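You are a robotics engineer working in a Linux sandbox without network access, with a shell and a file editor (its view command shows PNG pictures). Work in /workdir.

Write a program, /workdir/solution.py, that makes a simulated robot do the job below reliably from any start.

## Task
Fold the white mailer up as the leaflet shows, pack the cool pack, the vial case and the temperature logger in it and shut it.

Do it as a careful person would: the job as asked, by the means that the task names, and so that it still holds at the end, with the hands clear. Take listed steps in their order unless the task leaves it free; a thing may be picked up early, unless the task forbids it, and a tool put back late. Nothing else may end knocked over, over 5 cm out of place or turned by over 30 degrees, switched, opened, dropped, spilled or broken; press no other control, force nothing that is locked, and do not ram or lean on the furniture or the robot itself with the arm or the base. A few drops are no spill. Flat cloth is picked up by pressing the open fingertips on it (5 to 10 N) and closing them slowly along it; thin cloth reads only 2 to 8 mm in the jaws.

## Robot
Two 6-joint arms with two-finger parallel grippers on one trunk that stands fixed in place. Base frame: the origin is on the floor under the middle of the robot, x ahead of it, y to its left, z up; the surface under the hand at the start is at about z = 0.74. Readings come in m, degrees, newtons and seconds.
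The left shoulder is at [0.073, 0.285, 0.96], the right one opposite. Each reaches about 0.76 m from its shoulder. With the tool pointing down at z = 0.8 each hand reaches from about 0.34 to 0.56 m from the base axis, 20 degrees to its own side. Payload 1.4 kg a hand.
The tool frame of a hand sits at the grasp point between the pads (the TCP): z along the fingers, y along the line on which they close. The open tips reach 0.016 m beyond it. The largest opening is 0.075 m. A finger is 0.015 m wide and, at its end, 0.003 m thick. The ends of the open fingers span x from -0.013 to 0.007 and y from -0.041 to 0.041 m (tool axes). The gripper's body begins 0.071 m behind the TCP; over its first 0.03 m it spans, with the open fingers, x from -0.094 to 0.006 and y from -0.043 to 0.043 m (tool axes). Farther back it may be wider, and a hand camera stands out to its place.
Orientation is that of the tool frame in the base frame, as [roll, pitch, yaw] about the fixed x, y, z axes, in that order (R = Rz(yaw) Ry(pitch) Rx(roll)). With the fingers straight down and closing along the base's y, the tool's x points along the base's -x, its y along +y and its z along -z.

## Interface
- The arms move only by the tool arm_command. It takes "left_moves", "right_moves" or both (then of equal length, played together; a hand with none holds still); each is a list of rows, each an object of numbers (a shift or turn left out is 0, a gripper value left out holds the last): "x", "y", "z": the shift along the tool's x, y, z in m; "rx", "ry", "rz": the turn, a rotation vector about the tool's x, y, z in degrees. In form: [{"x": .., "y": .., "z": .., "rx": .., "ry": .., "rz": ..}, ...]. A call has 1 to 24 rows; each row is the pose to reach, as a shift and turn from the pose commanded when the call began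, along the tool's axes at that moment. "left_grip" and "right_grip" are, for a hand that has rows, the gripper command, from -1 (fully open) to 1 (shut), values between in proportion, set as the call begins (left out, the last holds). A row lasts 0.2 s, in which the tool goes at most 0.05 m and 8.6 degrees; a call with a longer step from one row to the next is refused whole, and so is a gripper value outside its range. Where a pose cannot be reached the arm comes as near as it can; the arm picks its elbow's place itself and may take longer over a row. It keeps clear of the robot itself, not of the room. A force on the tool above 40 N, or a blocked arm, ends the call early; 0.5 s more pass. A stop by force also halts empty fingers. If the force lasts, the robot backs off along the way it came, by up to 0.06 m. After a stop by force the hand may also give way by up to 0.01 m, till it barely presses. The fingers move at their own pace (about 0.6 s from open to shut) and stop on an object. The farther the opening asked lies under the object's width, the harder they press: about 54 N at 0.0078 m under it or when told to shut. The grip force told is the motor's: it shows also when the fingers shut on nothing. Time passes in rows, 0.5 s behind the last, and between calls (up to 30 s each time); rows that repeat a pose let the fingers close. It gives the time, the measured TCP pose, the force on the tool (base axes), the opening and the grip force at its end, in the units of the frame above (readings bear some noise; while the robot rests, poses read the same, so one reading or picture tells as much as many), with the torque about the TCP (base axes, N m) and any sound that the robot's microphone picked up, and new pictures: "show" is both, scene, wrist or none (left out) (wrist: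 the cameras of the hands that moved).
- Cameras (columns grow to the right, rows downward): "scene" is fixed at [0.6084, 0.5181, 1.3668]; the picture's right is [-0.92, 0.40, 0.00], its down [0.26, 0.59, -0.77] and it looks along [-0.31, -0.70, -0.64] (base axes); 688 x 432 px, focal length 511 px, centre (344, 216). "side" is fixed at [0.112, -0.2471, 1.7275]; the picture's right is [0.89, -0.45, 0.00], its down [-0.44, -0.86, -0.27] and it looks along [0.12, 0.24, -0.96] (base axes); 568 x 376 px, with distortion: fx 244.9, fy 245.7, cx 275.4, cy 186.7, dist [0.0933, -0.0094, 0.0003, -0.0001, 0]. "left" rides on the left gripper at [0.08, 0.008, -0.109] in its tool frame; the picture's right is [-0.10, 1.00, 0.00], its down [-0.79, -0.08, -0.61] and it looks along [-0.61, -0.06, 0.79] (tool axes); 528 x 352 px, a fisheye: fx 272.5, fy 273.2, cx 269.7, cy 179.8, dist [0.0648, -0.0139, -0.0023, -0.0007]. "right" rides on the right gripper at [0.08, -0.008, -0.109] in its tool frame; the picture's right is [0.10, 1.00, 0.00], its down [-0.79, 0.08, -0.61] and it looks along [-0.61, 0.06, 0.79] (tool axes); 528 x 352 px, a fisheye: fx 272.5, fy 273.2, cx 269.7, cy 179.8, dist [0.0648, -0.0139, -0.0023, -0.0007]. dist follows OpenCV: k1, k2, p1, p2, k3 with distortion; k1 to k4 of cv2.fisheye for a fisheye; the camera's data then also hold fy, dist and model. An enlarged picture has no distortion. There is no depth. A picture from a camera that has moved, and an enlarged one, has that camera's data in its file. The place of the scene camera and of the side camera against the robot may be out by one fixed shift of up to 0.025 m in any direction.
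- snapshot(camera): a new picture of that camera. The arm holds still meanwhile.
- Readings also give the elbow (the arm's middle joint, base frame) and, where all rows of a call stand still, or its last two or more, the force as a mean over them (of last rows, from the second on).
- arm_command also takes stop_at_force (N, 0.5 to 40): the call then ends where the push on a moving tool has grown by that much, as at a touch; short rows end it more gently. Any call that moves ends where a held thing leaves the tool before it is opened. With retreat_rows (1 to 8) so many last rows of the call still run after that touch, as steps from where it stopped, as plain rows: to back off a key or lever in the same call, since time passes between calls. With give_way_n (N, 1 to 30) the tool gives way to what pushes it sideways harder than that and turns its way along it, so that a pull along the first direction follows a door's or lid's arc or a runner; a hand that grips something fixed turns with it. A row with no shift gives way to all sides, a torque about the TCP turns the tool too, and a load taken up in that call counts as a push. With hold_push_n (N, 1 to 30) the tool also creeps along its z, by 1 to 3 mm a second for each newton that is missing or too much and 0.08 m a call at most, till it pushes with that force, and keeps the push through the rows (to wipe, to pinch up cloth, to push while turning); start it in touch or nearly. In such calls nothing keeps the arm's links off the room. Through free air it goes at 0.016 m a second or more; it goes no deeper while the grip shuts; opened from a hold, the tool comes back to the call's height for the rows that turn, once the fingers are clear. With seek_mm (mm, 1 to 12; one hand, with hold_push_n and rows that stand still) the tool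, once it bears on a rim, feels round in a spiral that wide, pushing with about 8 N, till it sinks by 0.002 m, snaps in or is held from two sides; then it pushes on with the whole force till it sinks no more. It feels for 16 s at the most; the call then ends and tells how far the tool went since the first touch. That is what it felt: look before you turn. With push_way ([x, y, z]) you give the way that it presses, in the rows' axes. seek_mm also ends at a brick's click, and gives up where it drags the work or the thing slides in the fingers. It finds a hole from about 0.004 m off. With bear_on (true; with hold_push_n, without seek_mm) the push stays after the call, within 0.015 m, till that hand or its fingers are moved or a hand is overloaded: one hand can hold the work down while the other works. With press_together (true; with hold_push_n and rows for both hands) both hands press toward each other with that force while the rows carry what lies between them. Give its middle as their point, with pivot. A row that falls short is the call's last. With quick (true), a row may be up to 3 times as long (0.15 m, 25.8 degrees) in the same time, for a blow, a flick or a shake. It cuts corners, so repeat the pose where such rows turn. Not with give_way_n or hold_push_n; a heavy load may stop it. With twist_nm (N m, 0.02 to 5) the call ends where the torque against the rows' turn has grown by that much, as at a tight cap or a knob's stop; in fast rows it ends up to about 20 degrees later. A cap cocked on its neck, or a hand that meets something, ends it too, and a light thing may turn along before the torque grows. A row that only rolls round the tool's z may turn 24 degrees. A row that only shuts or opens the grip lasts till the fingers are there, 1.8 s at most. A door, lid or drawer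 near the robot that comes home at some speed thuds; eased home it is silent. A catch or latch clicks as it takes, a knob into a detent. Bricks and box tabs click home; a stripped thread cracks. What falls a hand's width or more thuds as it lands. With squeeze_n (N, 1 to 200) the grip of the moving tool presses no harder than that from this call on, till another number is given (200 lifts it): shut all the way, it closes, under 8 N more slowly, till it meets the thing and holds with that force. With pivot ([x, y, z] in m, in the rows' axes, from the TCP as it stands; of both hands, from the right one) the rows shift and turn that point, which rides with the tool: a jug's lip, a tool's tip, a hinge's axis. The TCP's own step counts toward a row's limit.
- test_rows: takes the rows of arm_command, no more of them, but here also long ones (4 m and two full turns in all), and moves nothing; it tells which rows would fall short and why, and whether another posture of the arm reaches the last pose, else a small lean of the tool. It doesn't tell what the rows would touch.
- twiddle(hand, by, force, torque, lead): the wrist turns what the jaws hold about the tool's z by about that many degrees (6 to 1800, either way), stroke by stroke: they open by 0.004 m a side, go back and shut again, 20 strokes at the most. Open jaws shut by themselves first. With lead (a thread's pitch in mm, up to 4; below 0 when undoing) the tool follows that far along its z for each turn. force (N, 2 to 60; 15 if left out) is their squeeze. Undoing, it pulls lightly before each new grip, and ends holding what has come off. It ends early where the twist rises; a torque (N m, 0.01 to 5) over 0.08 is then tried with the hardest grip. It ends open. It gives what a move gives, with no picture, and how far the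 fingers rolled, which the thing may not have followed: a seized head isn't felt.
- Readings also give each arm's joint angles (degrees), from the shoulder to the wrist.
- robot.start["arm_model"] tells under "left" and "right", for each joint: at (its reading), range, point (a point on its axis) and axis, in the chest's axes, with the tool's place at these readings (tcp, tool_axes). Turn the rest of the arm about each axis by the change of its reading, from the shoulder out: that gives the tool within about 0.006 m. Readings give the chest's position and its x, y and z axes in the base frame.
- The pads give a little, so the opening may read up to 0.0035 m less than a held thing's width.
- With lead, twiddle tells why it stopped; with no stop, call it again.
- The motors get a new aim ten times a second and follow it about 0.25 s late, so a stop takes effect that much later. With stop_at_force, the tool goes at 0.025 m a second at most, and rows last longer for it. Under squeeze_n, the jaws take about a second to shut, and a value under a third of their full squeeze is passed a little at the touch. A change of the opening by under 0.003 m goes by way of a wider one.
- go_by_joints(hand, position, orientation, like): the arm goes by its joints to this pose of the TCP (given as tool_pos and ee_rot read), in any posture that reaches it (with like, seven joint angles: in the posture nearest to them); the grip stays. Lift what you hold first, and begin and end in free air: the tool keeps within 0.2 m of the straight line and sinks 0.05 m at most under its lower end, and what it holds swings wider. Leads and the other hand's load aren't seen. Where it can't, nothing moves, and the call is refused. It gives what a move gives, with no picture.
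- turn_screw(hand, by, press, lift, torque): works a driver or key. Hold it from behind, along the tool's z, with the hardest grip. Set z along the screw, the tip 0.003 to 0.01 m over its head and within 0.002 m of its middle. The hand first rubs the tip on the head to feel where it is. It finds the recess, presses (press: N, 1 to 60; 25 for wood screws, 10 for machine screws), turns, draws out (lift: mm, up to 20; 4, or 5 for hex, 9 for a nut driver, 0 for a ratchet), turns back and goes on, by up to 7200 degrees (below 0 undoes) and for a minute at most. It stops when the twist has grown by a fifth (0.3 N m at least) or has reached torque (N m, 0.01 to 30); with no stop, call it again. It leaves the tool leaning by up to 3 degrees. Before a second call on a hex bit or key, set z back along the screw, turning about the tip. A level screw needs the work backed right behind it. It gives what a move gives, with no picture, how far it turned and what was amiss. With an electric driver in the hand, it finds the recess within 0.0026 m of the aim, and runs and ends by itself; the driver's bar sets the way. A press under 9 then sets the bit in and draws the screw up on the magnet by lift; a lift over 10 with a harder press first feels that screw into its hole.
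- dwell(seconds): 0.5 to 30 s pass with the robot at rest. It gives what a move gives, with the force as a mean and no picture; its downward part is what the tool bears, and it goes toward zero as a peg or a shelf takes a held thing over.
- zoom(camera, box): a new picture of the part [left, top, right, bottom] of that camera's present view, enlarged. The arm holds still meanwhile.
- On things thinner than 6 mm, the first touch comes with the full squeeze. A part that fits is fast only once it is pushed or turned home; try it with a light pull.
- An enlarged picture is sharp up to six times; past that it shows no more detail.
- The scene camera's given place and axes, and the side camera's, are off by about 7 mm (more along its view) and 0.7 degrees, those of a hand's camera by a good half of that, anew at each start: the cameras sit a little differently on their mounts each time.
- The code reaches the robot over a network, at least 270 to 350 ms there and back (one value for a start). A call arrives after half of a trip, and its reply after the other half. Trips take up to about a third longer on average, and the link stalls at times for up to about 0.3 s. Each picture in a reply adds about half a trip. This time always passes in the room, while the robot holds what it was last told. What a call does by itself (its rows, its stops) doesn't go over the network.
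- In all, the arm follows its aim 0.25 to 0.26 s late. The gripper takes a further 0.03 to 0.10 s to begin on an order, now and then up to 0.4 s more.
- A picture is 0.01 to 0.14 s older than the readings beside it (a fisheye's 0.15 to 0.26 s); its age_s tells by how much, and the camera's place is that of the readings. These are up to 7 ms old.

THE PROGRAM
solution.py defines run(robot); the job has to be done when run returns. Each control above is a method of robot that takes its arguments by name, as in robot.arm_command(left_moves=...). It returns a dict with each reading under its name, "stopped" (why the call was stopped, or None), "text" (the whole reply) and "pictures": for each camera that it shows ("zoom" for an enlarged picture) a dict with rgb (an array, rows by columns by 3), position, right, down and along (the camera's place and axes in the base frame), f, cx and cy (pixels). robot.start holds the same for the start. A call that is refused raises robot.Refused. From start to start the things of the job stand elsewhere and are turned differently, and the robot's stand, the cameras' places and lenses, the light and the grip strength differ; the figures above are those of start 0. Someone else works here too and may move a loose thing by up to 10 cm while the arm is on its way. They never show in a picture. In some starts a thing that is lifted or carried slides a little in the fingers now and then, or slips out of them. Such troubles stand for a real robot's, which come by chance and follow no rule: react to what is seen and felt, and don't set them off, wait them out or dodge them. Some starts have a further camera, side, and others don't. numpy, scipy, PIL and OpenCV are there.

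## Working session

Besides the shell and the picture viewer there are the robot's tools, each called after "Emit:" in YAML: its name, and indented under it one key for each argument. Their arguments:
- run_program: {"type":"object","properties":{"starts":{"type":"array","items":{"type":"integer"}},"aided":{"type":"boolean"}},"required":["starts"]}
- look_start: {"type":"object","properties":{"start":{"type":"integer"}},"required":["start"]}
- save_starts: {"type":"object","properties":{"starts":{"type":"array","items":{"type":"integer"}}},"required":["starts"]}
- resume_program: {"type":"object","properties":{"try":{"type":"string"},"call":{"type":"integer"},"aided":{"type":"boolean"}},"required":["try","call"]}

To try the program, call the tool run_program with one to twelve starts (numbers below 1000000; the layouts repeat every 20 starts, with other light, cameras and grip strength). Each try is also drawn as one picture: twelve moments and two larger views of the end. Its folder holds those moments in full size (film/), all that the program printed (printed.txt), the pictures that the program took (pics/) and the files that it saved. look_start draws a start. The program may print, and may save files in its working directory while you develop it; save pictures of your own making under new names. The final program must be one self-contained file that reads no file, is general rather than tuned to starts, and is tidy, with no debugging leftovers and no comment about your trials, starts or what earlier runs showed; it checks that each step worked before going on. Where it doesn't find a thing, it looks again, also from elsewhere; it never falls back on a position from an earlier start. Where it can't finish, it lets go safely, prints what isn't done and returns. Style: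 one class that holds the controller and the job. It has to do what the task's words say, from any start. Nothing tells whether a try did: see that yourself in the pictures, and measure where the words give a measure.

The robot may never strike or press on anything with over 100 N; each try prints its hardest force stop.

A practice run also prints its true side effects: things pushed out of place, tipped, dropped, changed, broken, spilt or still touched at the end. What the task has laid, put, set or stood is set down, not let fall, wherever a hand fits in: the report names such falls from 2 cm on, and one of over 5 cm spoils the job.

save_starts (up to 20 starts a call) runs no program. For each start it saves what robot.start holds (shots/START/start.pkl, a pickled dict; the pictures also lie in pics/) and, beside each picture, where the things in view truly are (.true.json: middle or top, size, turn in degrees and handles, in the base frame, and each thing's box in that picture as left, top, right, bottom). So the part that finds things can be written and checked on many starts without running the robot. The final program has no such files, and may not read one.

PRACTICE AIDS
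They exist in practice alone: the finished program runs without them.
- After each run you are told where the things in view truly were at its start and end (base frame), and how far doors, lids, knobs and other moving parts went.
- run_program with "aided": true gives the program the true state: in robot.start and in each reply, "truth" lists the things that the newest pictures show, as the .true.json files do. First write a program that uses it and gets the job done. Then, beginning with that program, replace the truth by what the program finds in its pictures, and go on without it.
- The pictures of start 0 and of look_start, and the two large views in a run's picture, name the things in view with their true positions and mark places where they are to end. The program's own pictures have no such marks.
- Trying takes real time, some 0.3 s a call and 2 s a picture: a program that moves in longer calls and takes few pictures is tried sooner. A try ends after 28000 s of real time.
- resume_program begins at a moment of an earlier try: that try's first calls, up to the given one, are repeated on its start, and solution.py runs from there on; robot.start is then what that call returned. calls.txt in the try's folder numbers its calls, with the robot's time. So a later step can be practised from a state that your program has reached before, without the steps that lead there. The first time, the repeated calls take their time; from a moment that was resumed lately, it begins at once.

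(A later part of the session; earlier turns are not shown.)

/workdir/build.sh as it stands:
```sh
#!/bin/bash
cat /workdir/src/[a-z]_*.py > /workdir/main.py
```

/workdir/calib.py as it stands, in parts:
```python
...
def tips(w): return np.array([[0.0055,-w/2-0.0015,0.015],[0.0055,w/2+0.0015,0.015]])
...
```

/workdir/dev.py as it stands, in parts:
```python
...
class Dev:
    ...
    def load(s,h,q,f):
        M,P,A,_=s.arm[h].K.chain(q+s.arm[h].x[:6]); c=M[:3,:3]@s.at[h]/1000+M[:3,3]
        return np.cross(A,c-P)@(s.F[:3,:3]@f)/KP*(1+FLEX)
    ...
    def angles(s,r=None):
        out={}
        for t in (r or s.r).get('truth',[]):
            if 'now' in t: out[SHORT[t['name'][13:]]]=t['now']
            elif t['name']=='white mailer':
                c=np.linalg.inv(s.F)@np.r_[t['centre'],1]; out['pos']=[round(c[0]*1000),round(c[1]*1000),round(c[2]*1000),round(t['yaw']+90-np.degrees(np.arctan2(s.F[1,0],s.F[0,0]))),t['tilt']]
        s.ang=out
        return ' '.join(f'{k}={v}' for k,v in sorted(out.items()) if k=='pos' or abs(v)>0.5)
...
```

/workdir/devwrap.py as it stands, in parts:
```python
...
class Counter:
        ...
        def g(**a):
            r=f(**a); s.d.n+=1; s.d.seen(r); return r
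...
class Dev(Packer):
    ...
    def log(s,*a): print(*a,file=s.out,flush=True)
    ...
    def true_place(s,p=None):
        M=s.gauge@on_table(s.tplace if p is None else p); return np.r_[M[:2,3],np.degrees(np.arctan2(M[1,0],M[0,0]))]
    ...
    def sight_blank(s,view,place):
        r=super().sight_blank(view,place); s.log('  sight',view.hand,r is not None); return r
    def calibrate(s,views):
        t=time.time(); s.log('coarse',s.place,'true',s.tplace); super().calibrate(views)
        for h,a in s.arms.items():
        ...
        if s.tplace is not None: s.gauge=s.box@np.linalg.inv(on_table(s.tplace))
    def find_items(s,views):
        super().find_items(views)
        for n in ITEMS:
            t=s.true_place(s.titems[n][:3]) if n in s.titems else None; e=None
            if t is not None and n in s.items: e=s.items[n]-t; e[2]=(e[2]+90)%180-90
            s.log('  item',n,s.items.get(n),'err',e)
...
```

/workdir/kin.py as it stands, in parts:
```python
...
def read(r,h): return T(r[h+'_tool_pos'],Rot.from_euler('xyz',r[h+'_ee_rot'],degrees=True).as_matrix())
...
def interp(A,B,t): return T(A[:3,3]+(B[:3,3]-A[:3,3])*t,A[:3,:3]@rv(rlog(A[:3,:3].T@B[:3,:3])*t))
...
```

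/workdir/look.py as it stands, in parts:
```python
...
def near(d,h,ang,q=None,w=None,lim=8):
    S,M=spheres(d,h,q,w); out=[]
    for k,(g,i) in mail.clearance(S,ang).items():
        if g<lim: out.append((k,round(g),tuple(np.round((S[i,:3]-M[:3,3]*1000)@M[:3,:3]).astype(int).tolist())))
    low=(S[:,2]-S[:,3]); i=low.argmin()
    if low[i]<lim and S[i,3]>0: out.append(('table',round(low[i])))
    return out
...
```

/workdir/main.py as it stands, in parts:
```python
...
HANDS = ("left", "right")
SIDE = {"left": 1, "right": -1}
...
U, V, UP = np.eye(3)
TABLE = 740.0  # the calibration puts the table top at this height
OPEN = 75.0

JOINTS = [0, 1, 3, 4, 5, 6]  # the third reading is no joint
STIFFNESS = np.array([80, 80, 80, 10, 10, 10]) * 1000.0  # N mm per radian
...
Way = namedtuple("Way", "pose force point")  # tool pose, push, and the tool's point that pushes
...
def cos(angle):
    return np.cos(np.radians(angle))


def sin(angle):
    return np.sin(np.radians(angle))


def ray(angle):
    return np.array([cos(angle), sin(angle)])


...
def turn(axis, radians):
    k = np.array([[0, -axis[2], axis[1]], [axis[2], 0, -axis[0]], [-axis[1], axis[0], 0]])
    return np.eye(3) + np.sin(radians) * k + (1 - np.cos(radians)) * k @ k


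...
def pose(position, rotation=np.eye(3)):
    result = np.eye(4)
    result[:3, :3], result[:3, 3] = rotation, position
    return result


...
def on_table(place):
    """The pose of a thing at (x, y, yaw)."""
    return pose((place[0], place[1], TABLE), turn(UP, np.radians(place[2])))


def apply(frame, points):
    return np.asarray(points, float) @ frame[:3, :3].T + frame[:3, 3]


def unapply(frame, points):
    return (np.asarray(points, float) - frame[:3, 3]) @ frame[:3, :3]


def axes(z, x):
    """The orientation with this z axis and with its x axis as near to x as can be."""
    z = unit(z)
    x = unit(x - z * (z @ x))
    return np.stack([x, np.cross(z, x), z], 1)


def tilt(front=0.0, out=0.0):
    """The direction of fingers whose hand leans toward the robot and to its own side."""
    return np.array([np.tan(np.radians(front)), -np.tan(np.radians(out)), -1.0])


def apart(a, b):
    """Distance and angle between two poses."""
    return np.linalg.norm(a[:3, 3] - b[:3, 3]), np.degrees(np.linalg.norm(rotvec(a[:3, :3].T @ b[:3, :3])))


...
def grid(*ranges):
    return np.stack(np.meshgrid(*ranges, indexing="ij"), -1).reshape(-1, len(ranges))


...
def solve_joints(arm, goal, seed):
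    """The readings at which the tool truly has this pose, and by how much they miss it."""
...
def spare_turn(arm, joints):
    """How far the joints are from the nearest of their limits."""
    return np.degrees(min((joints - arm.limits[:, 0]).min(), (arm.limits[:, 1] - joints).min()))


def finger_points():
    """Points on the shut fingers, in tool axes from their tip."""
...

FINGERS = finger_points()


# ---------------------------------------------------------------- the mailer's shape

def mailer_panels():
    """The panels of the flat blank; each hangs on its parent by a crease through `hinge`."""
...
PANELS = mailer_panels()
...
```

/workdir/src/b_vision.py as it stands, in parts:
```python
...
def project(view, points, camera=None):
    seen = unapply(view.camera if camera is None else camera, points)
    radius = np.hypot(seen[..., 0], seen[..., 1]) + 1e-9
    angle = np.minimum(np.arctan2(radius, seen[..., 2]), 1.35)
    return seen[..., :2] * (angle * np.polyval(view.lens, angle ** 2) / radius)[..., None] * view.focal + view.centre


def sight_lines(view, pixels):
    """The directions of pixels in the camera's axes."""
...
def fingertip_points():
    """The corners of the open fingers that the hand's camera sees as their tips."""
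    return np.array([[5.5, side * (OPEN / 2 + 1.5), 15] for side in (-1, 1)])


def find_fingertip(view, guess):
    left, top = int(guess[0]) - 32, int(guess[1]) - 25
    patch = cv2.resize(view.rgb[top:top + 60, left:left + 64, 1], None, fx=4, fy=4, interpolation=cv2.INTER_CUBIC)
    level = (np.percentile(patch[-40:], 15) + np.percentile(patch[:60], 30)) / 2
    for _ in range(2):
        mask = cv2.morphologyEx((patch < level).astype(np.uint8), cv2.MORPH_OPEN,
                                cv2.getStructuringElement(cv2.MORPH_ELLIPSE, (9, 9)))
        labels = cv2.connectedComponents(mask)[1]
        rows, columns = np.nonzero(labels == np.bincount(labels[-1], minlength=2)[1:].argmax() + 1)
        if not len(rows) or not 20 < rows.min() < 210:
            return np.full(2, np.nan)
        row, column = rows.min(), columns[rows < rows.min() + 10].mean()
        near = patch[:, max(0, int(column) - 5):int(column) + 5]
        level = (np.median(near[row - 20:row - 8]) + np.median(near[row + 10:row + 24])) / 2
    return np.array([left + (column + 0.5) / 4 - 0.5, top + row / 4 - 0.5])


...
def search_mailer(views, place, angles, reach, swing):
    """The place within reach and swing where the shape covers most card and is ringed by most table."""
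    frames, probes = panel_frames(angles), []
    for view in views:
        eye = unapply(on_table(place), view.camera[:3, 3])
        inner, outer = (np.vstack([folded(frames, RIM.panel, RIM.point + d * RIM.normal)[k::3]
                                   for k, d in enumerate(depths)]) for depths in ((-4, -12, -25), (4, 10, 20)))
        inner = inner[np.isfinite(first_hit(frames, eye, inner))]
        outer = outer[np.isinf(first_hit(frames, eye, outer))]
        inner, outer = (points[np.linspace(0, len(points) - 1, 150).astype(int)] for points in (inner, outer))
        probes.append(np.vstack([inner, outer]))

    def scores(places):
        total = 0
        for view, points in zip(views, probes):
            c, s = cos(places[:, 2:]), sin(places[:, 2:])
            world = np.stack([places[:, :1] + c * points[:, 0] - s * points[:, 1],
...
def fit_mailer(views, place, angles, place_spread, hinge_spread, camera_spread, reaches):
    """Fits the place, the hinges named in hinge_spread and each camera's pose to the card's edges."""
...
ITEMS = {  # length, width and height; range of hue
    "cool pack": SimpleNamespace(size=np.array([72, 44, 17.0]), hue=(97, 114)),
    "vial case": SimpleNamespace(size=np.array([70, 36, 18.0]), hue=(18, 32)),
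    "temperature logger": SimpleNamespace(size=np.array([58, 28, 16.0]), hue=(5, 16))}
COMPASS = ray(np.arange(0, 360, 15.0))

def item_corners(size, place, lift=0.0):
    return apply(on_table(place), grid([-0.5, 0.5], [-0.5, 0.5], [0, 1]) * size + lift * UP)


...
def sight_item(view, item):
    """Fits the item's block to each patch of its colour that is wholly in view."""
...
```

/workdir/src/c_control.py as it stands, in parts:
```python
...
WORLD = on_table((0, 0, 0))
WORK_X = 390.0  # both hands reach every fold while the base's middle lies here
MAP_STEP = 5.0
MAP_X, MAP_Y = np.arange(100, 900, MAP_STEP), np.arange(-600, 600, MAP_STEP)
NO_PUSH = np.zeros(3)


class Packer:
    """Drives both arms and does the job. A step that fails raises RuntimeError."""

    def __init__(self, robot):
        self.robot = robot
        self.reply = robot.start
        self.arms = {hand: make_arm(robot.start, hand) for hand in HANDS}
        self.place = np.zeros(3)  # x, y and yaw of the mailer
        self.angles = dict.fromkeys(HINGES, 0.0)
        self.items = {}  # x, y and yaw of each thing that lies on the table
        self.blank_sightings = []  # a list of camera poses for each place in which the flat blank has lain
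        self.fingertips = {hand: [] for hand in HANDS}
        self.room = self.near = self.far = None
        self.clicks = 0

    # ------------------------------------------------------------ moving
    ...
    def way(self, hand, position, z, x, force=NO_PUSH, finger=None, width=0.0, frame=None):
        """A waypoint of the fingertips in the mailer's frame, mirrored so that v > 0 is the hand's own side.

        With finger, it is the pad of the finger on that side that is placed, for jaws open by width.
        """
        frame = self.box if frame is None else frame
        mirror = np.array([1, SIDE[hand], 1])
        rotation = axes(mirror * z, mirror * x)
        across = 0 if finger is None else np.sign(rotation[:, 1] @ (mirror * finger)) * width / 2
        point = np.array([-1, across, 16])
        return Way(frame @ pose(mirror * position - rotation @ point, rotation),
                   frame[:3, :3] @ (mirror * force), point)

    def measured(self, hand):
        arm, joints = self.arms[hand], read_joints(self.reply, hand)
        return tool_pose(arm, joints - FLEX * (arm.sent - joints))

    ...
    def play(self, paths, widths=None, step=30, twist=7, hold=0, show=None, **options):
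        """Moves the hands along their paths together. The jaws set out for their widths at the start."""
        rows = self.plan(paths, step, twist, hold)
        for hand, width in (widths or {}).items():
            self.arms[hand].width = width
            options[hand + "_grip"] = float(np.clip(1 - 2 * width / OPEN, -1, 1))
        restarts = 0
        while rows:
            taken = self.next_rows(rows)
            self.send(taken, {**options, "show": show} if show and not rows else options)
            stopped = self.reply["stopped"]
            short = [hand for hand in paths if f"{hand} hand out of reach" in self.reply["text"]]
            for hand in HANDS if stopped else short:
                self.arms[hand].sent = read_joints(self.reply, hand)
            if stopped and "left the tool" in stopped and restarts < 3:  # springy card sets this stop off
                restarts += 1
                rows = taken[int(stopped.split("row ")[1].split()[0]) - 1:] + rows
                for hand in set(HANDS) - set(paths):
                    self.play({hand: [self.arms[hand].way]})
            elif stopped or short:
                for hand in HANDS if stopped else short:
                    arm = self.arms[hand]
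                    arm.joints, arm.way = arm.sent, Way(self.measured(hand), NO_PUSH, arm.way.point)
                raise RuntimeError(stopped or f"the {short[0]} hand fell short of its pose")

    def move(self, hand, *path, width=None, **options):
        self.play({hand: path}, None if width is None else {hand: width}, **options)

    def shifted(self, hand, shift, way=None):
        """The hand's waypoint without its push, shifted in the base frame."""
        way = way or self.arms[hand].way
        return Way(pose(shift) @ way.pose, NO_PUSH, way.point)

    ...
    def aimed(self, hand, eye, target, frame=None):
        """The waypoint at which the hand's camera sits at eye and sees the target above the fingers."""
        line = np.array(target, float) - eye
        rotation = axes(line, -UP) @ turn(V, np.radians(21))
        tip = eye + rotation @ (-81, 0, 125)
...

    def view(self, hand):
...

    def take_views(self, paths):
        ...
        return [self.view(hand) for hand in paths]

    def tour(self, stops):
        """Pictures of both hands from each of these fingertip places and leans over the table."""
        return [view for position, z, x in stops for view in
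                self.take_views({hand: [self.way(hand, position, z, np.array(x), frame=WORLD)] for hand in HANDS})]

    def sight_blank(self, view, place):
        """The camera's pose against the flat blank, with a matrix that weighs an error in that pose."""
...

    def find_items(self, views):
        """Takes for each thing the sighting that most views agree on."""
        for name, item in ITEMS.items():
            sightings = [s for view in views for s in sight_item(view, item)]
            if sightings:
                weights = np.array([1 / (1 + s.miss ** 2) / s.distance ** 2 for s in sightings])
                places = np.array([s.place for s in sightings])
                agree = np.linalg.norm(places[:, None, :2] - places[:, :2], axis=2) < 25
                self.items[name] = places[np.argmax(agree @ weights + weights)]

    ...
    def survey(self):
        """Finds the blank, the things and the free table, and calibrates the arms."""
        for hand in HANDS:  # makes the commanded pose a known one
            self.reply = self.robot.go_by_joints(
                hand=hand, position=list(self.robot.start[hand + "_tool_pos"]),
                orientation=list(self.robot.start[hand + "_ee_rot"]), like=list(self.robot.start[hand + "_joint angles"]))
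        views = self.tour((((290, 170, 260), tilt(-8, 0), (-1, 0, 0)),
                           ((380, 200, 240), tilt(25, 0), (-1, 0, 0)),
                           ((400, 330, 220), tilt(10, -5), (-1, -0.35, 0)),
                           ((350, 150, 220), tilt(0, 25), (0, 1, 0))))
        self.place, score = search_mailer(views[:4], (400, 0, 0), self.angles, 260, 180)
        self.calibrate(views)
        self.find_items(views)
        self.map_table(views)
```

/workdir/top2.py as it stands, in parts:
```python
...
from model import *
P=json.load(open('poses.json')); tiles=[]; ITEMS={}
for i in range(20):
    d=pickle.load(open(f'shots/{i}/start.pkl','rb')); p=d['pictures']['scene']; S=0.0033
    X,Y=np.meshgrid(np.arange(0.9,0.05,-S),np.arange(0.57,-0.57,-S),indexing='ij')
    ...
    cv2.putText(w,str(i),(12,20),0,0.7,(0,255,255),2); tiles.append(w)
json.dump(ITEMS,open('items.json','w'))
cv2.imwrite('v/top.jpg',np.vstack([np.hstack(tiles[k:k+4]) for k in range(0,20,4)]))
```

View /workdir/v/a.jpg

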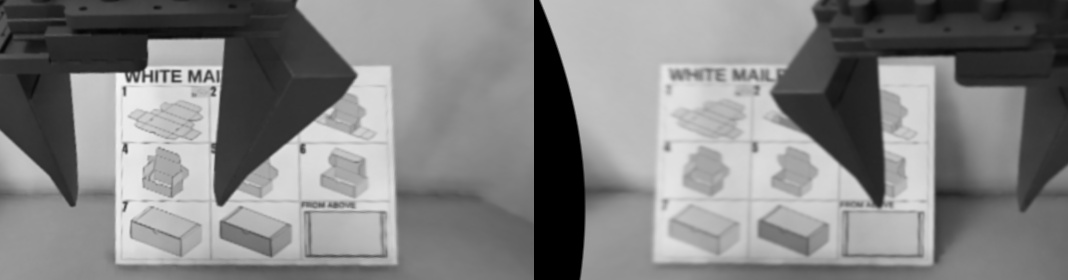

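```bash
cd /workdir
cd src; python3 - <<'EOF'
s=open('c_control.py').read()
s=s.replace('''        views = self.tour((((290, 170, 260), tilt(-8, 0), (-1, 0, 0)),
                           ((380, 200, 240), tilt(25, 0), (-1, 0, 0)),
                           ((400, 330, 220), tilt(10, -5), (-1, -0.35, 0)),
                           ((350, 150, 220), tilt(0, 25), (0, 1, 0))))
        self.place, score = search_mailer(views[:4], (400, 0, 0), self.angles, 260, 180)
''','''        views = self.tour(SURVEY)
        self.place, score = search_mailer(views[:4], (400, 0, 0), self.angles, 260, 180)
''')
s=s.replace('''NO_PUSH = np.zeros(3)
''','''NO_PUSH = np.zeros(3)
# Fingertip places over the table, with the tool's z and x: for an overview, and leaning as the folds do.
SURVEY = (((290, 150, 200), tilt(0, 0), -U),
          ((380, 140, 170), tilt(0, 8), V),
          ((420, 200, 220), tilt(14, 0), -U),
          ((400, 290, 190), tilt(0, -10), -U * 0.3 - V),
          ((330, 130, 120), tilt(0, 20), V - U))
CLOSE_UPS = (((350, 140, 70), tilt(0, 0), -U),
             ((400, 120, 90), tilt(28, 40), -U),
             ((440, 130, 70), tilt(0, 52), -U),
             ((370, 110, 80), tilt(5, 35), V),
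             ((340, 120, 80), tilt(28, 18), V))
''')
s=s.replace("self.way(hand, position, z, np.array(x), frame=WORLD)","self.way(hand, position, z, x, frame=WORLD)")
s=s.replace('''        self.clicks = 0
''','''        self.packed = set()
        self.carrying = False
        self.clicks = 0
''')
s=s.replace('''if stopped and "left the tool" in stopped and restarts < 3:  # springy card sets this stop off
                restarts += 1
''','''if stopped and "left the tool" in stopped and not self.carrying and restarts < 3:
                restarts += 1  # springy card sets this stop off as well
''')
s=s.replace('''        for view in views:
            guesses = project(view, fingertip_points(), self.arms[view.hand].mount)
            self.fingertips[view.hand].append([find_fingertip(view, guess) for guess in guesses])
            tips[view.hand] = sight_lines(view, np.nanmedian(self.fingertips[view.hand], 0))
''','''        for view in views:
            guesses = project(view, fingertip_points(), self.arms[view.hand].mount)
            self.fingertips[view.hand].append([find_fingertip(view, guess) for guess in guesses])
            tips[view.hand] = sight_lines(view, np.ma.median(np.ma.masked_invalid(self.fingertips[view.hand]), 0)
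                                          .filled(np.nan))
''')
s+='''
    def watching(self, hand):
        return self.aimed(hand, (-120, 260, 260), (15, 0, 55))

    def look(self, changed=()):
        views = self.take_views({hand: [self.watching(hand)] for hand in HANDS})
        self.place, _ = search_mailer(views, self.place, self.angles, 120, 27)
        fit = fit_mailer(views, self.place, self.angles, 20, {}, (1.0, 0.25), (6, 4, 3, 2, 2))
        self.place = fit.place
        return views
'''
open('c_control.py','w').write(s)
s=open('b_vision.py').read()
s=s.replace('''        level = (np.median(near[row - 20:row - 8]) + np.median(near[row + 10:row + 24])) / 2
''','''        behind, finger = np.median(near[row - 20:row - 8]), np.median(near[row + 10:row + 24])
        if behind < 1.6 * finger:
            return np.full(2, np.nan)
        level = (behind + finger) / 2
''')
open('b_vision.py','w').write(s)
s=open('a_base.py').read()
s=s.replace('''FINGERS = finger_points()
''','''FINGERS = finger_points()
# Balls round the hand in tool axes: the rail's corners, the camera and the wrist.
HAND_BALLS = np.array([(x, y, z, 0) for x in (-95, 6) for y in (-43, 43) for z in (-54, -84)]
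                      + [(89, 0, -121, 24), (-44, 0, -115, 32), (-44, 0, -170, 32)], float)
PLATFORM = np.array([(-140, -430, 800), (150, 430, 855)])  # the corners of the plate that carries the arms
''')
open('a_base.py','w').write(s)
EOF
cat > d_items.py <<'EOF'

    # ------------------------------------------------------------ carrying the things

    def reachable(self, hand, tool):
        """Whether the hand can take this pose clear of the robot's plate, the table and the leaflet."""
        balls, radius = apply(tool, HAND_BALLS[:, :3]), HAND_BALLS[:, 3]
        to_plate = np.linalg.norm(balls - np.clip(balls, *PLATFORM), axis=1)
        to_leaflet = (self.far - balls[:, 0]) * cos(LEAFLET_LEAN) + (balls[:, 2] - TABLE) * sin(LEAFLET_LEAN)
        if (np.min([to_plate, to_leaflet, balls[:, 2] - TABLE - 10], 0) - radius).min() < 14:
            return False
        arm = self.arms[hand]
        joints, miss = solve_joints(arm, tool, arm.rest)
        return miss < 1 and spare_turn(arm, joints) > 4 and joints[2] > 0.62

    def workable(self, hand, tool):
        return all(self.reachable(hand, shifted) for shifted in (tool, pose(HOVER * UP) @ tool))

    def choose_grasp(self, hand, name, grasps):
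        """The first of these grasps that the hand can take and that leaves room for the fingers."""
        for grasp in grasps:
            tool = on_table(self.items[name]) @ grasp.tool
            fingers = apply(tool, grid([-12, 5], np.array([-1, 1]) * (grasp.opening / 2 + 4), [14]))
            crowded = any((np.abs(unapply(on_table(place), fingers))[:, :2] < ITEMS[other].size[:2] / 2 + 2).all(1).any()
                          for other, place in self.items.items() if other != name)
            if not crowded and self.workable(hand, tool):
                return grasp
        return None

    def travel(self, hand, tool):
        """Takes the open hand over the table to a pose, and looks from there."""
        goal, now = Way(tool, NO_PUSH, FINGERTIP), self.arms[hand].way
        path = [self.shifted(hand, max(0, TABLE + HOVER - now.pose[2, 3]) * UP), goal]
        joints, _ = solve_joints(self.arms[hand], tool, self.arms[hand].rest)
        if abs(joints[5] - self.arms[hand].joints[5]) > 2.4:  # the short way round would pass the wrist's stop
            path.insert(1, self.way(hand, (380, 300, 110), tilt(15, 0), -U, frame=WORLD))
        return self.take_views({hand: path})[0]

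    def sight_near(self, view, name):
        """Notes the thing's place from a close picture and tells how far that is from where it was thought."""
        sightings = [(np.linalg.norm(s.place[:2] - self.items[name][:2]), s) for s in sight_item(view, ITEMS[name])]
        distance, sighting = min(sightings, key=lambda pair: pair[0], default=(np.inf, None))
        if distance < 200:
            self.items[name] = sighting.place
        return distance

    def seek_item(self, name):
        """Looks for a thing all over the table, from more places if it isn't seen at first."""
        self.items.pop(name, None)
        for stops in (SURVEY[:1], SURVEY[1:4], SEARCH):
            self.clear_hands()
            self.find_items(self.tour(stops), [name])
            if name in self.items:
                return
        raise RuntimeError(f"the {name} can't be found")

    def hand_for(self, name):
        return "left" if self.items[name][1] > 0 else "right"

    def pick(self, name, grasps):
        """Looks at the thing from close by and lifts it. Gives hand and grasp, or None if no grasp suits."""
        for _ in range(5):
            hand = self.hand_for(name)
            grasp = self.choose_grasp(hand, name, grasps)
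            if grasp is None:
                return None
            hover = pose(HOVER * UP) @ on_table(self.items[name]) @ grasp.tool
            moved = self.sight_near(self.travel(hand, hover), name)
            if moved > 200:
                self.seek_item(name)
            grasp = self.choose_grasp(hand, name, grasps) if moved < 25 else None
            if grasp is None or apart(hover, on_table(self.items[name]) @ grasp.tool)[1] > 25:
                continue
            way = Way(on_table(self.items[name]) @ grasp.tool, NO_PUSH, FINGERTIP)
            self.move(hand, self.shifted(hand, 28 * UP, way), width=grasp.opening, hold=1)
            self.move(hand, way, step=12, hold=1)
            self.move(hand, way, width=0, hold=5, squeeze_n=ITEM_SQUEEZE)
            if abs(self.opening(hand) - grasp.width - 2) < 8:
                self.carrying = True
                self.move(hand, self.shifted(hand, CARRY * UP), step=15)
                return hand, grasp
            self.release(hand, OPEN)
        raise RuntimeError(f"the {name} can't be gripped")

    def release(self, hand, width):
        self.carrying = False
        self.move(hand, self.shifted(hand, 0 * UP), width=width, hold=3, squeeze_n=200)
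        self.move(hand, self.shifted(hand, HOVER * UP), step=25)

    def set_down(self, hand, grasp, tool, width):
        if abs(self.opening(hand) - grasp.width - 2) > 8:
            raise RuntimeError("the thing has slipped out of the fingers")
        way = Way(tool, NO_PUSH, FINGERTIP)
        self.move(hand, self.shifted(hand, 12 * UP, way), step=20)
        self.move(hand, way._replace(force=-2 * UP), step=8, hold=1)
        self.release(hand, width)

    def work_area(self, goal):
        """For each spot of the map, how far it is from what the blank and the hands sweep over."""
        outline = np.vstack([panel.outline for panel in PANELS.values()])
        outline = np.c_[outline, np.zeros(len(outline))]
        shapes = [np.vstack([apply(on_table(place), outline) for place in np.linspace(self.place, goal, 8)]),
                  apply(on_table(goal), grid([100, 275], [-255, 130], [0])),
                  grid(WORK_X + np.array([-150, 215]), [-245, 245], [0]),
                  grid(WORK_X + np.array([-60, 105]), [-360, 360], [0])]
        clear = np.ones((len(MAP_X), len(MAP_Y)), np.uint8)
        for shape in shapes:
            cells = np.round((shape[:, [1, 0]] - [MAP_Y[0], MAP_X[0]]) / MAP_STEP).astype(np.int32)
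            cv2.fillConvexPoly(clear, cv2.convexHull(cells), 0)
        return MAP_STEP * cv2.distanceTransform(clear, cv2.DIST_L2, 5)

    def in_the_way(self, name, area):
        cells = (item_corners(ITEMS[name].size, self.items[name])[:, :2] - [MAP_X[0], MAP_Y[0]]) / MAP_STEP
        cells = np.clip(np.round(cells).astype(int), 0, np.array(area.shape) - 1)
        return area[cells[:, 0], cells[:, 1]].min() < 12

    def parking_place(self, hand, name, grasp, area):
        """A free spot beside the work from which the thing can be packed later."""
        spots = grid(MAP_X, MAP_Y)[((area > 48) & (self.room > 52)).ravel()]
        for other, place in self.items.items():
            if other != name:
                spots = spots[np.linalg.norm(spots - place[:2], axis=1) > 100]
        cost = (np.linalg.norm(spots - (450, 400 * SIDE[hand]), axis=1)
                + 0.5 * np.linalg.norm(spots - self.items[name][:2], axis=1))
        for spot in spots[np.argsort(cost)[:300:10]]:
            outward = np.degrees(np.arctan2(*(spot - self.arms[hand].points[0, :2])[::-1]))
            for yaw in outward + np.array([0, 180, 25, 205, -25, 155]):
                if (self.workable(hand, on_table((*spot, yaw)) @ grasp.tool)
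                        and any(self.workable(hand, on_table((*spot, yaw)) @ g.tool) for g in packing_grasps(name))):
                    return np.array([*spot, yaw])
        raise RuntimeError(f"there is no free spot for the {name}")

    def park(self, name, area):
        picked = self.pick(name, any_grasps(name))
        if picked is None:
            raise RuntimeError(f"the {name} is out of reach")
        hand, grasp = picked
        place = self.parking_place(hand, name, grasp, area)
        tool = on_table(place) @ grasp.tool
        self.move(hand, Way(pose(CARRY * UP) @ tool, NO_PUSH, FINGERTIP), step=25)
        self.items[name] = place
        self.set_down(hand, grasp, tool, grasp.opening)
        if self.sight_near(self.take_views({hand: [self.arms[hand].way]})[0], name) > 200:
            self.seek_item(name)

    def clear_hands(self):
        """Lets go, backs both hands off along their fingers and lifts them."""
        self.carrying = False
        for hand, arm in self.arms.items():
            if arm.way.pose[2, 3] < TABLE + 100 or arm.width < OPEN:
                self.move(hand, self.shifted(hand, 0 * UP), width=min(OPEN, self.opening(hand) + 20), hold=2,
                          squeeze_n=200)
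                self.move(hand, self.shifted(hand, 50 * UP - 30 * arm.way.pose[:3, 2]))

    def make_room(self, goal):
        """Moves the things that lie where the blank and the hands will be."""
        area = self.work_area(goal)
        for _ in range(8):
            for name in set(ITEMS) - set(self.items):
                self.seek_item(name)
            names = [name for name in ITEMS if self.in_the_way(name, area)]
            if not names:
                return
            try:
                self.park(max(names, key=lambda name: abs(self.items[name][1])), area)
            except RuntimeError as trouble:
                print("Trying again:", trouble)
                self.clear_hands()
        raise RuntimeError("the things can't be moved out of the way")

    # ------------------------------------------------------------ sliding the mailer

    def slide(self, goal):
        """Presses on the mailer with both hands and slides it toward a place on the table."""
        start = self.place.copy()
        twist = np.clip((goal[2] - start[2] + 180) % 360 - 180, -40, 40)
        spots = {}
        for hand, side in SIDE.items():
            if self.angles[hand + " wall"] > 60:
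                spots[hand] = np.array([-8, 89 * side, 62])
            elif self.angles["back"] > 60 or self.angles["front"] > 60:
                spots[hand] = np.array([0, 135 * side, 3])
            else:
                spots[hand] = np.array([*(82 * ray(90 * side - start[2] - twist / 2)), 3])

        def touching(share, height=0.0, force=NO_PUSH):
            place = start + share * np.array([*(goal[:2] - start[:2]), twist])
            ways = {}
            for hand, spot in spots.items():
                point = (apply(on_table(place), spot) - TABLE * UP) * [1, SIDE[hand], 1] + (height + 3) * UP
                lean = tilt(np.interp(point[0], [240, 330], [0, 16]), 34)
                ways[hand] = self.way(hand, point, lean, V, force, frame=WORLD)
            return ways

        def together(*steps):
            return {hand: [ways[hand] for ways in steps] for hand in HANDS}

        self.play(together(touching(0, 50)), dict.fromkeys(HANDS, 0), squeeze_n=200)
        self.play(together(touching(0, 10), touching(0), touching(0, 0, -SLIDE_PUSH * UP)), step=20, hold=1)
        path = [touching(share, 0, -SLIDE_PUSH * UP) for share in (0, 0.25, 0.5, 0.75, 1)]
        for hand in HANDS:
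            pull = path[-1][hand].pose[:3, 3] - path[0][hand].pose[:3, 3]
            pull *= 0.5 * SLIDE_PUSH / max(np.linalg.norm(pull), 6)
            for ways in path:
                ways[hand] = ways[hand]._replace(force=ways[hand].force + pull)
        self.play(together(*path), step=11, hold=1)
        rest = {hand: Way(self.measured(hand), NO_PUSH, FINGERTIP) for hand in HANDS}
        self.play({hand: [rest[hand], self.shifted(hand, 45 * UP, rest[hand])] for hand in HANDS})
        self.place = start + [*(goal[:2] - start[:2]), twist]

    def bring_to(self, x, reach=8, swing=2.5):
        """Slides the mailer until it lies square before the robot with its middle at x."""
        goal = np.array([x, 0, 0])
        for _ in range(7):
            self.place[2] = (self.place[2] + 180) % 360 - 180
            if (np.abs(self.place - goal) < [reach, 2 * reach, swing]).all():
                return
            self.slide(goal)
            self.look()
        raise RuntimeError("the mailer doesn't slide into place")
EOF
python3 - <<'EOF'
s=open('b_vision.py').read()
s+='''

def make_grasp(name, yaw, lean=PACKING_LEAN, roll=0, skew=0):
    """The tool's pose against a thing that it holds by its sides, and the widths that go with it."""
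    rotation = turn(UP, np.radians(yaw + skew)) @ axes(tilt(lean, roll), -U)
    length, width = ITEMS[name].size[[1, 0] if yaw % 180 else [0, 1]]
    opening = min(OPEN, width + 26 + abs(skew) / 2)
    height = 3 + 6.5 * abs(sin(lean)) + width / 2 * abs(sin(roll))
    return SimpleNamespace(tool=pose(height * UP - rotation @ FINGERTIP, rotation), width=width, opening=opening, yaw=yaw)


def packing_grasps(name):
    return [make_grasp(name, yaw) for yaw in (0, 180)]


def any_grasps(name):
    """All grasps of a thing, the surest first."""
    yaws = (0, 180, 90, 270) if ITEMS[name].size[0] < OPEN - 12 else (0, 180)
    choices = itertools.product(yaws, (PACKING_LEAN, 15, 0, 42, -12), (0, -7, 7, -14, 14), (0, -12, 12, -24, 24))
    return [make_grasp(name, *choice) for choice in
            sorted(choices, key=lambda c: c[0] % 180 / 60 + abs(c[1] - PACKING_LEAN) / 60 + abs(c[2]) / 8 + abs(c[3]) / 12)]
'''
s=s.replace('''COMPASS = ray(''','''PACKING_LEAN = 30  # keeps the hand clear of the upright lid
COMPASS = ray(''')
open('b_vision.py','w').write(s)
s=open('a_base.py').read()
s=s.replace('''OPEN = 75.0
''','''OPEN = 75.0
FINGERTIP = np.array([-1, 0, 16.0])  # the middle of the shut fingers' end, in tool axes
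''')
open('a_base.py','w').write(s)
s=open('c_control.py').read()
s=s.replace('''        point = np.array([-1, across, 16])
''','''        point = FINGERTIP + across * V
''')
s=s.replace('''CLOSE_UPS =''','''SEARCH = (((270, 330, 170), tilt(0, 0), -U),
          ((330, 380, 190), tilt(0, -12), -V),
          ((500, 340, 180), tilt(22, 0), -U),
          ((480, 160, 180), tilt(20, 10), V - U))
CLOSE_UPS =''')
s=s.replace('''NO_PUSH = np.zeros(3)
''','''NO_PUSH = np.zeros(3)
LEAFLET_LEAN = 22
HOVER, CARRY = 65.0, 28.0  # heights for looking at a thing and for carrying it over the others
ITEM_SQUEEZE = 20
SLIDE_PUSH = 7.0
''')
s=s.replace('''    def find_items(self, views):
        """Takes for each thing the sighting that most views agree on."""
        for name, item in ITEMS.items():
            sightings = [s for view in views for s in sight_item(view, item)]
''','''    def find_items(self, views, names):
        """Takes for each thing the sighting that most views agree on."""
        for name in names:
            sightings = [s for view in views for s in sight_item(view, ITEMS[name])]
''').replace("self.find_items(views)","self.find_items(views, ITEMS)")
s=s.replace('''        self.place = np.zeros(3)  # x''','''        for hand, arm in self.arms.items():
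            arm.rest = solve_joints(arm, pose((380, 300 * SIDE[hand], 830), axes(-UP, -U)), arm.joints)[0]
        self.place = np.zeros(3)  # x''')
open('c_control.py','w').write(s)
s=open('../devwrap.py').read()
s=s.replace('''    def find_items(s,views):
        super().find_items(views)
        for n in ITEMS:''','''    def sight_near(s,view,name):
        r=super().sight_near(view,name); s.log_items([name]); return r
    def find_items(s,views,names):
        super().find_items(views,names); s.log_items(names)
    def look(s,*a,**k):
        r=super().look(*a,**k); s.log('  look',s.place,'err',s.place-s.true_place() if s.tplace is not None else ''); return r
    def log_items(s,names):
        for n in names:''')
s=s.replace("r=super().sight_blank(view,place); s.log('  sight',view.hand,r is not None); return r","r=super().sight_blank(view,place)\n        if r is None: s.log('  no sight',view.hand)\n        return r")
open('../devwrap.py','w').write(s)
EOF
cd ..; ./build.sh; cat > s3.py <<'EOF'
# grasp choice on all layouts
import pickle,json,time,numpy as np
from main import *
np.set_printoptions(precision=0,suppress=True,linewidth=200)
P=json.load(open('poses.json')); IT=json.load(open('items.json'))
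for i in range(20):
    s=pickle.load(open(f'shots/{i}/start.pkl','rb'))
    class R: start=s
    p=Packer(R); p.place=np.array(P[str(i)])*[1000,1000,57.3]
    p.near=p.place[0]-135; p.far=p.near+440
    p.items={n:np.array([v[0]*1000,v[1]*1000,v[2]+90]) for n,v in IT[str(i)].items()}
    X,Y=np.meshgrid(MAP_X,MAP_Y,indexing='ij'); p.room=np.minimum(np.minimum(X-p.near,p.far-X),np.minimum(Y+500,500-Y))
    area=p.work_area(np.array([min(WORK_X,p.far-280),0,0])); o=[]
    for n in sorted(p.items,key=lambda n:-abs(p.items[n][1])):
        h=p.hand_for(n); way=p.in_the_way(n,area); pk=p.choose_grasp(h,n,packing_grasps(n))
        if not way and pk: o.append(n[0]+' stays'); continue
        G=any_grasps(n); g=p.choose_grasp(h,n,G)
        if g is None: o.append(f'{n[0]} NONE {p.items[n]}'); continue
        k=[x is g for x in G].index(True)
        try: pl=p.parking_place(h,n,g,area); p.items[n]=pl
        except RuntimeError: pl='NOSPOT'
        z=g.tool[:3,2]; o.append(f'{n[0]}{"w" if way else ""} #{k} {pl}')
    print(i,*o,sep=' | ')
EOF
python3 s3.py
```

```text
0 | t stays | vw #0 [ 450. -410.  -16.] | cw #6 [445. 410.  16.]
1 | vw #0 [ 465. -410.  -15.] | tw #0 [ 365. -425.  -22.] | cw #0 [450. 410.  16.]
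2 | t #5 [ 460. -415.  164.] | vw #0 [ 360. -410.  -20.] | cw #1 [450. 410. 196.]
3 | tw #1 [ 450. -410.  164.] | vw #1 [ 350. -415.  158.] | cw #0 [450. 410.  16.]
4 | cw #1 [450. 410. 196.] | vw #0 [ 450. -410.  -16.] | tw #0 [ 350. -415.  -22.]
5 | t stays | cw #0 [455. 410.  16.] | vw #1 [ 450. -410.  164.]
6 | c stays | tw #0 [ 450. -410.  -16.] | vw #0 [ 545. -345.   -5.]
7 | vw #1 [ 445. -410.  164.] | tw #1 [ 545. -370.  172.] | cw #1 [450. 410. 196.]
8 | t #53 [ 455. -410.  -16.] | v #3 [ 555. -395.  169.] | cw #0 [450. 410.  16.]
9 | cw #1 [455. 410. 196.] | tw #1 [ 455. -410.  164.] | v stays
10 | v stays | cw #1 [455. 410. 196.] | tw #0 [ 455. -410.  -16.]
11 | v stays | cw #1 [445. 410. 196.] | tw #6 [ 445. -410.  -16.]
12 | v stays | tw #0 [ 445. -410.  -16.] | cw #1 [450. 410. 196.]
13 | cw #0 [450. 410.  16.] | vw #0 [ 445. -410.  -16.] | tw #1 [ 545. -350.  174.]
14 | tw #1 [ 445. -410.  164.] | c #24 [445. 410. 196.] | vw #1 [ 345. -415.  158.]
15 | vw #0 [ 450. -410.  -16.] | cw #1 [450. 410. 196.] | tw #0 [ 545. -355.   -6.]
16 | c #5 [445. 410. 196.] | t #7 [ 445. -410.  164.] | vw #0 [ 345. -415.  -22.]
17 | t stays | vw #1 [ 495. -410.  166.] | cw #0 [450. 410.  16.]
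18 | tw #1 [ 450. -410.  164.] | v stays | cw #51 [455. 410.  16.]
19 | v stays | t #3 [ 570. -355.  174.] | cw #1 [455. 410. 196.]
```

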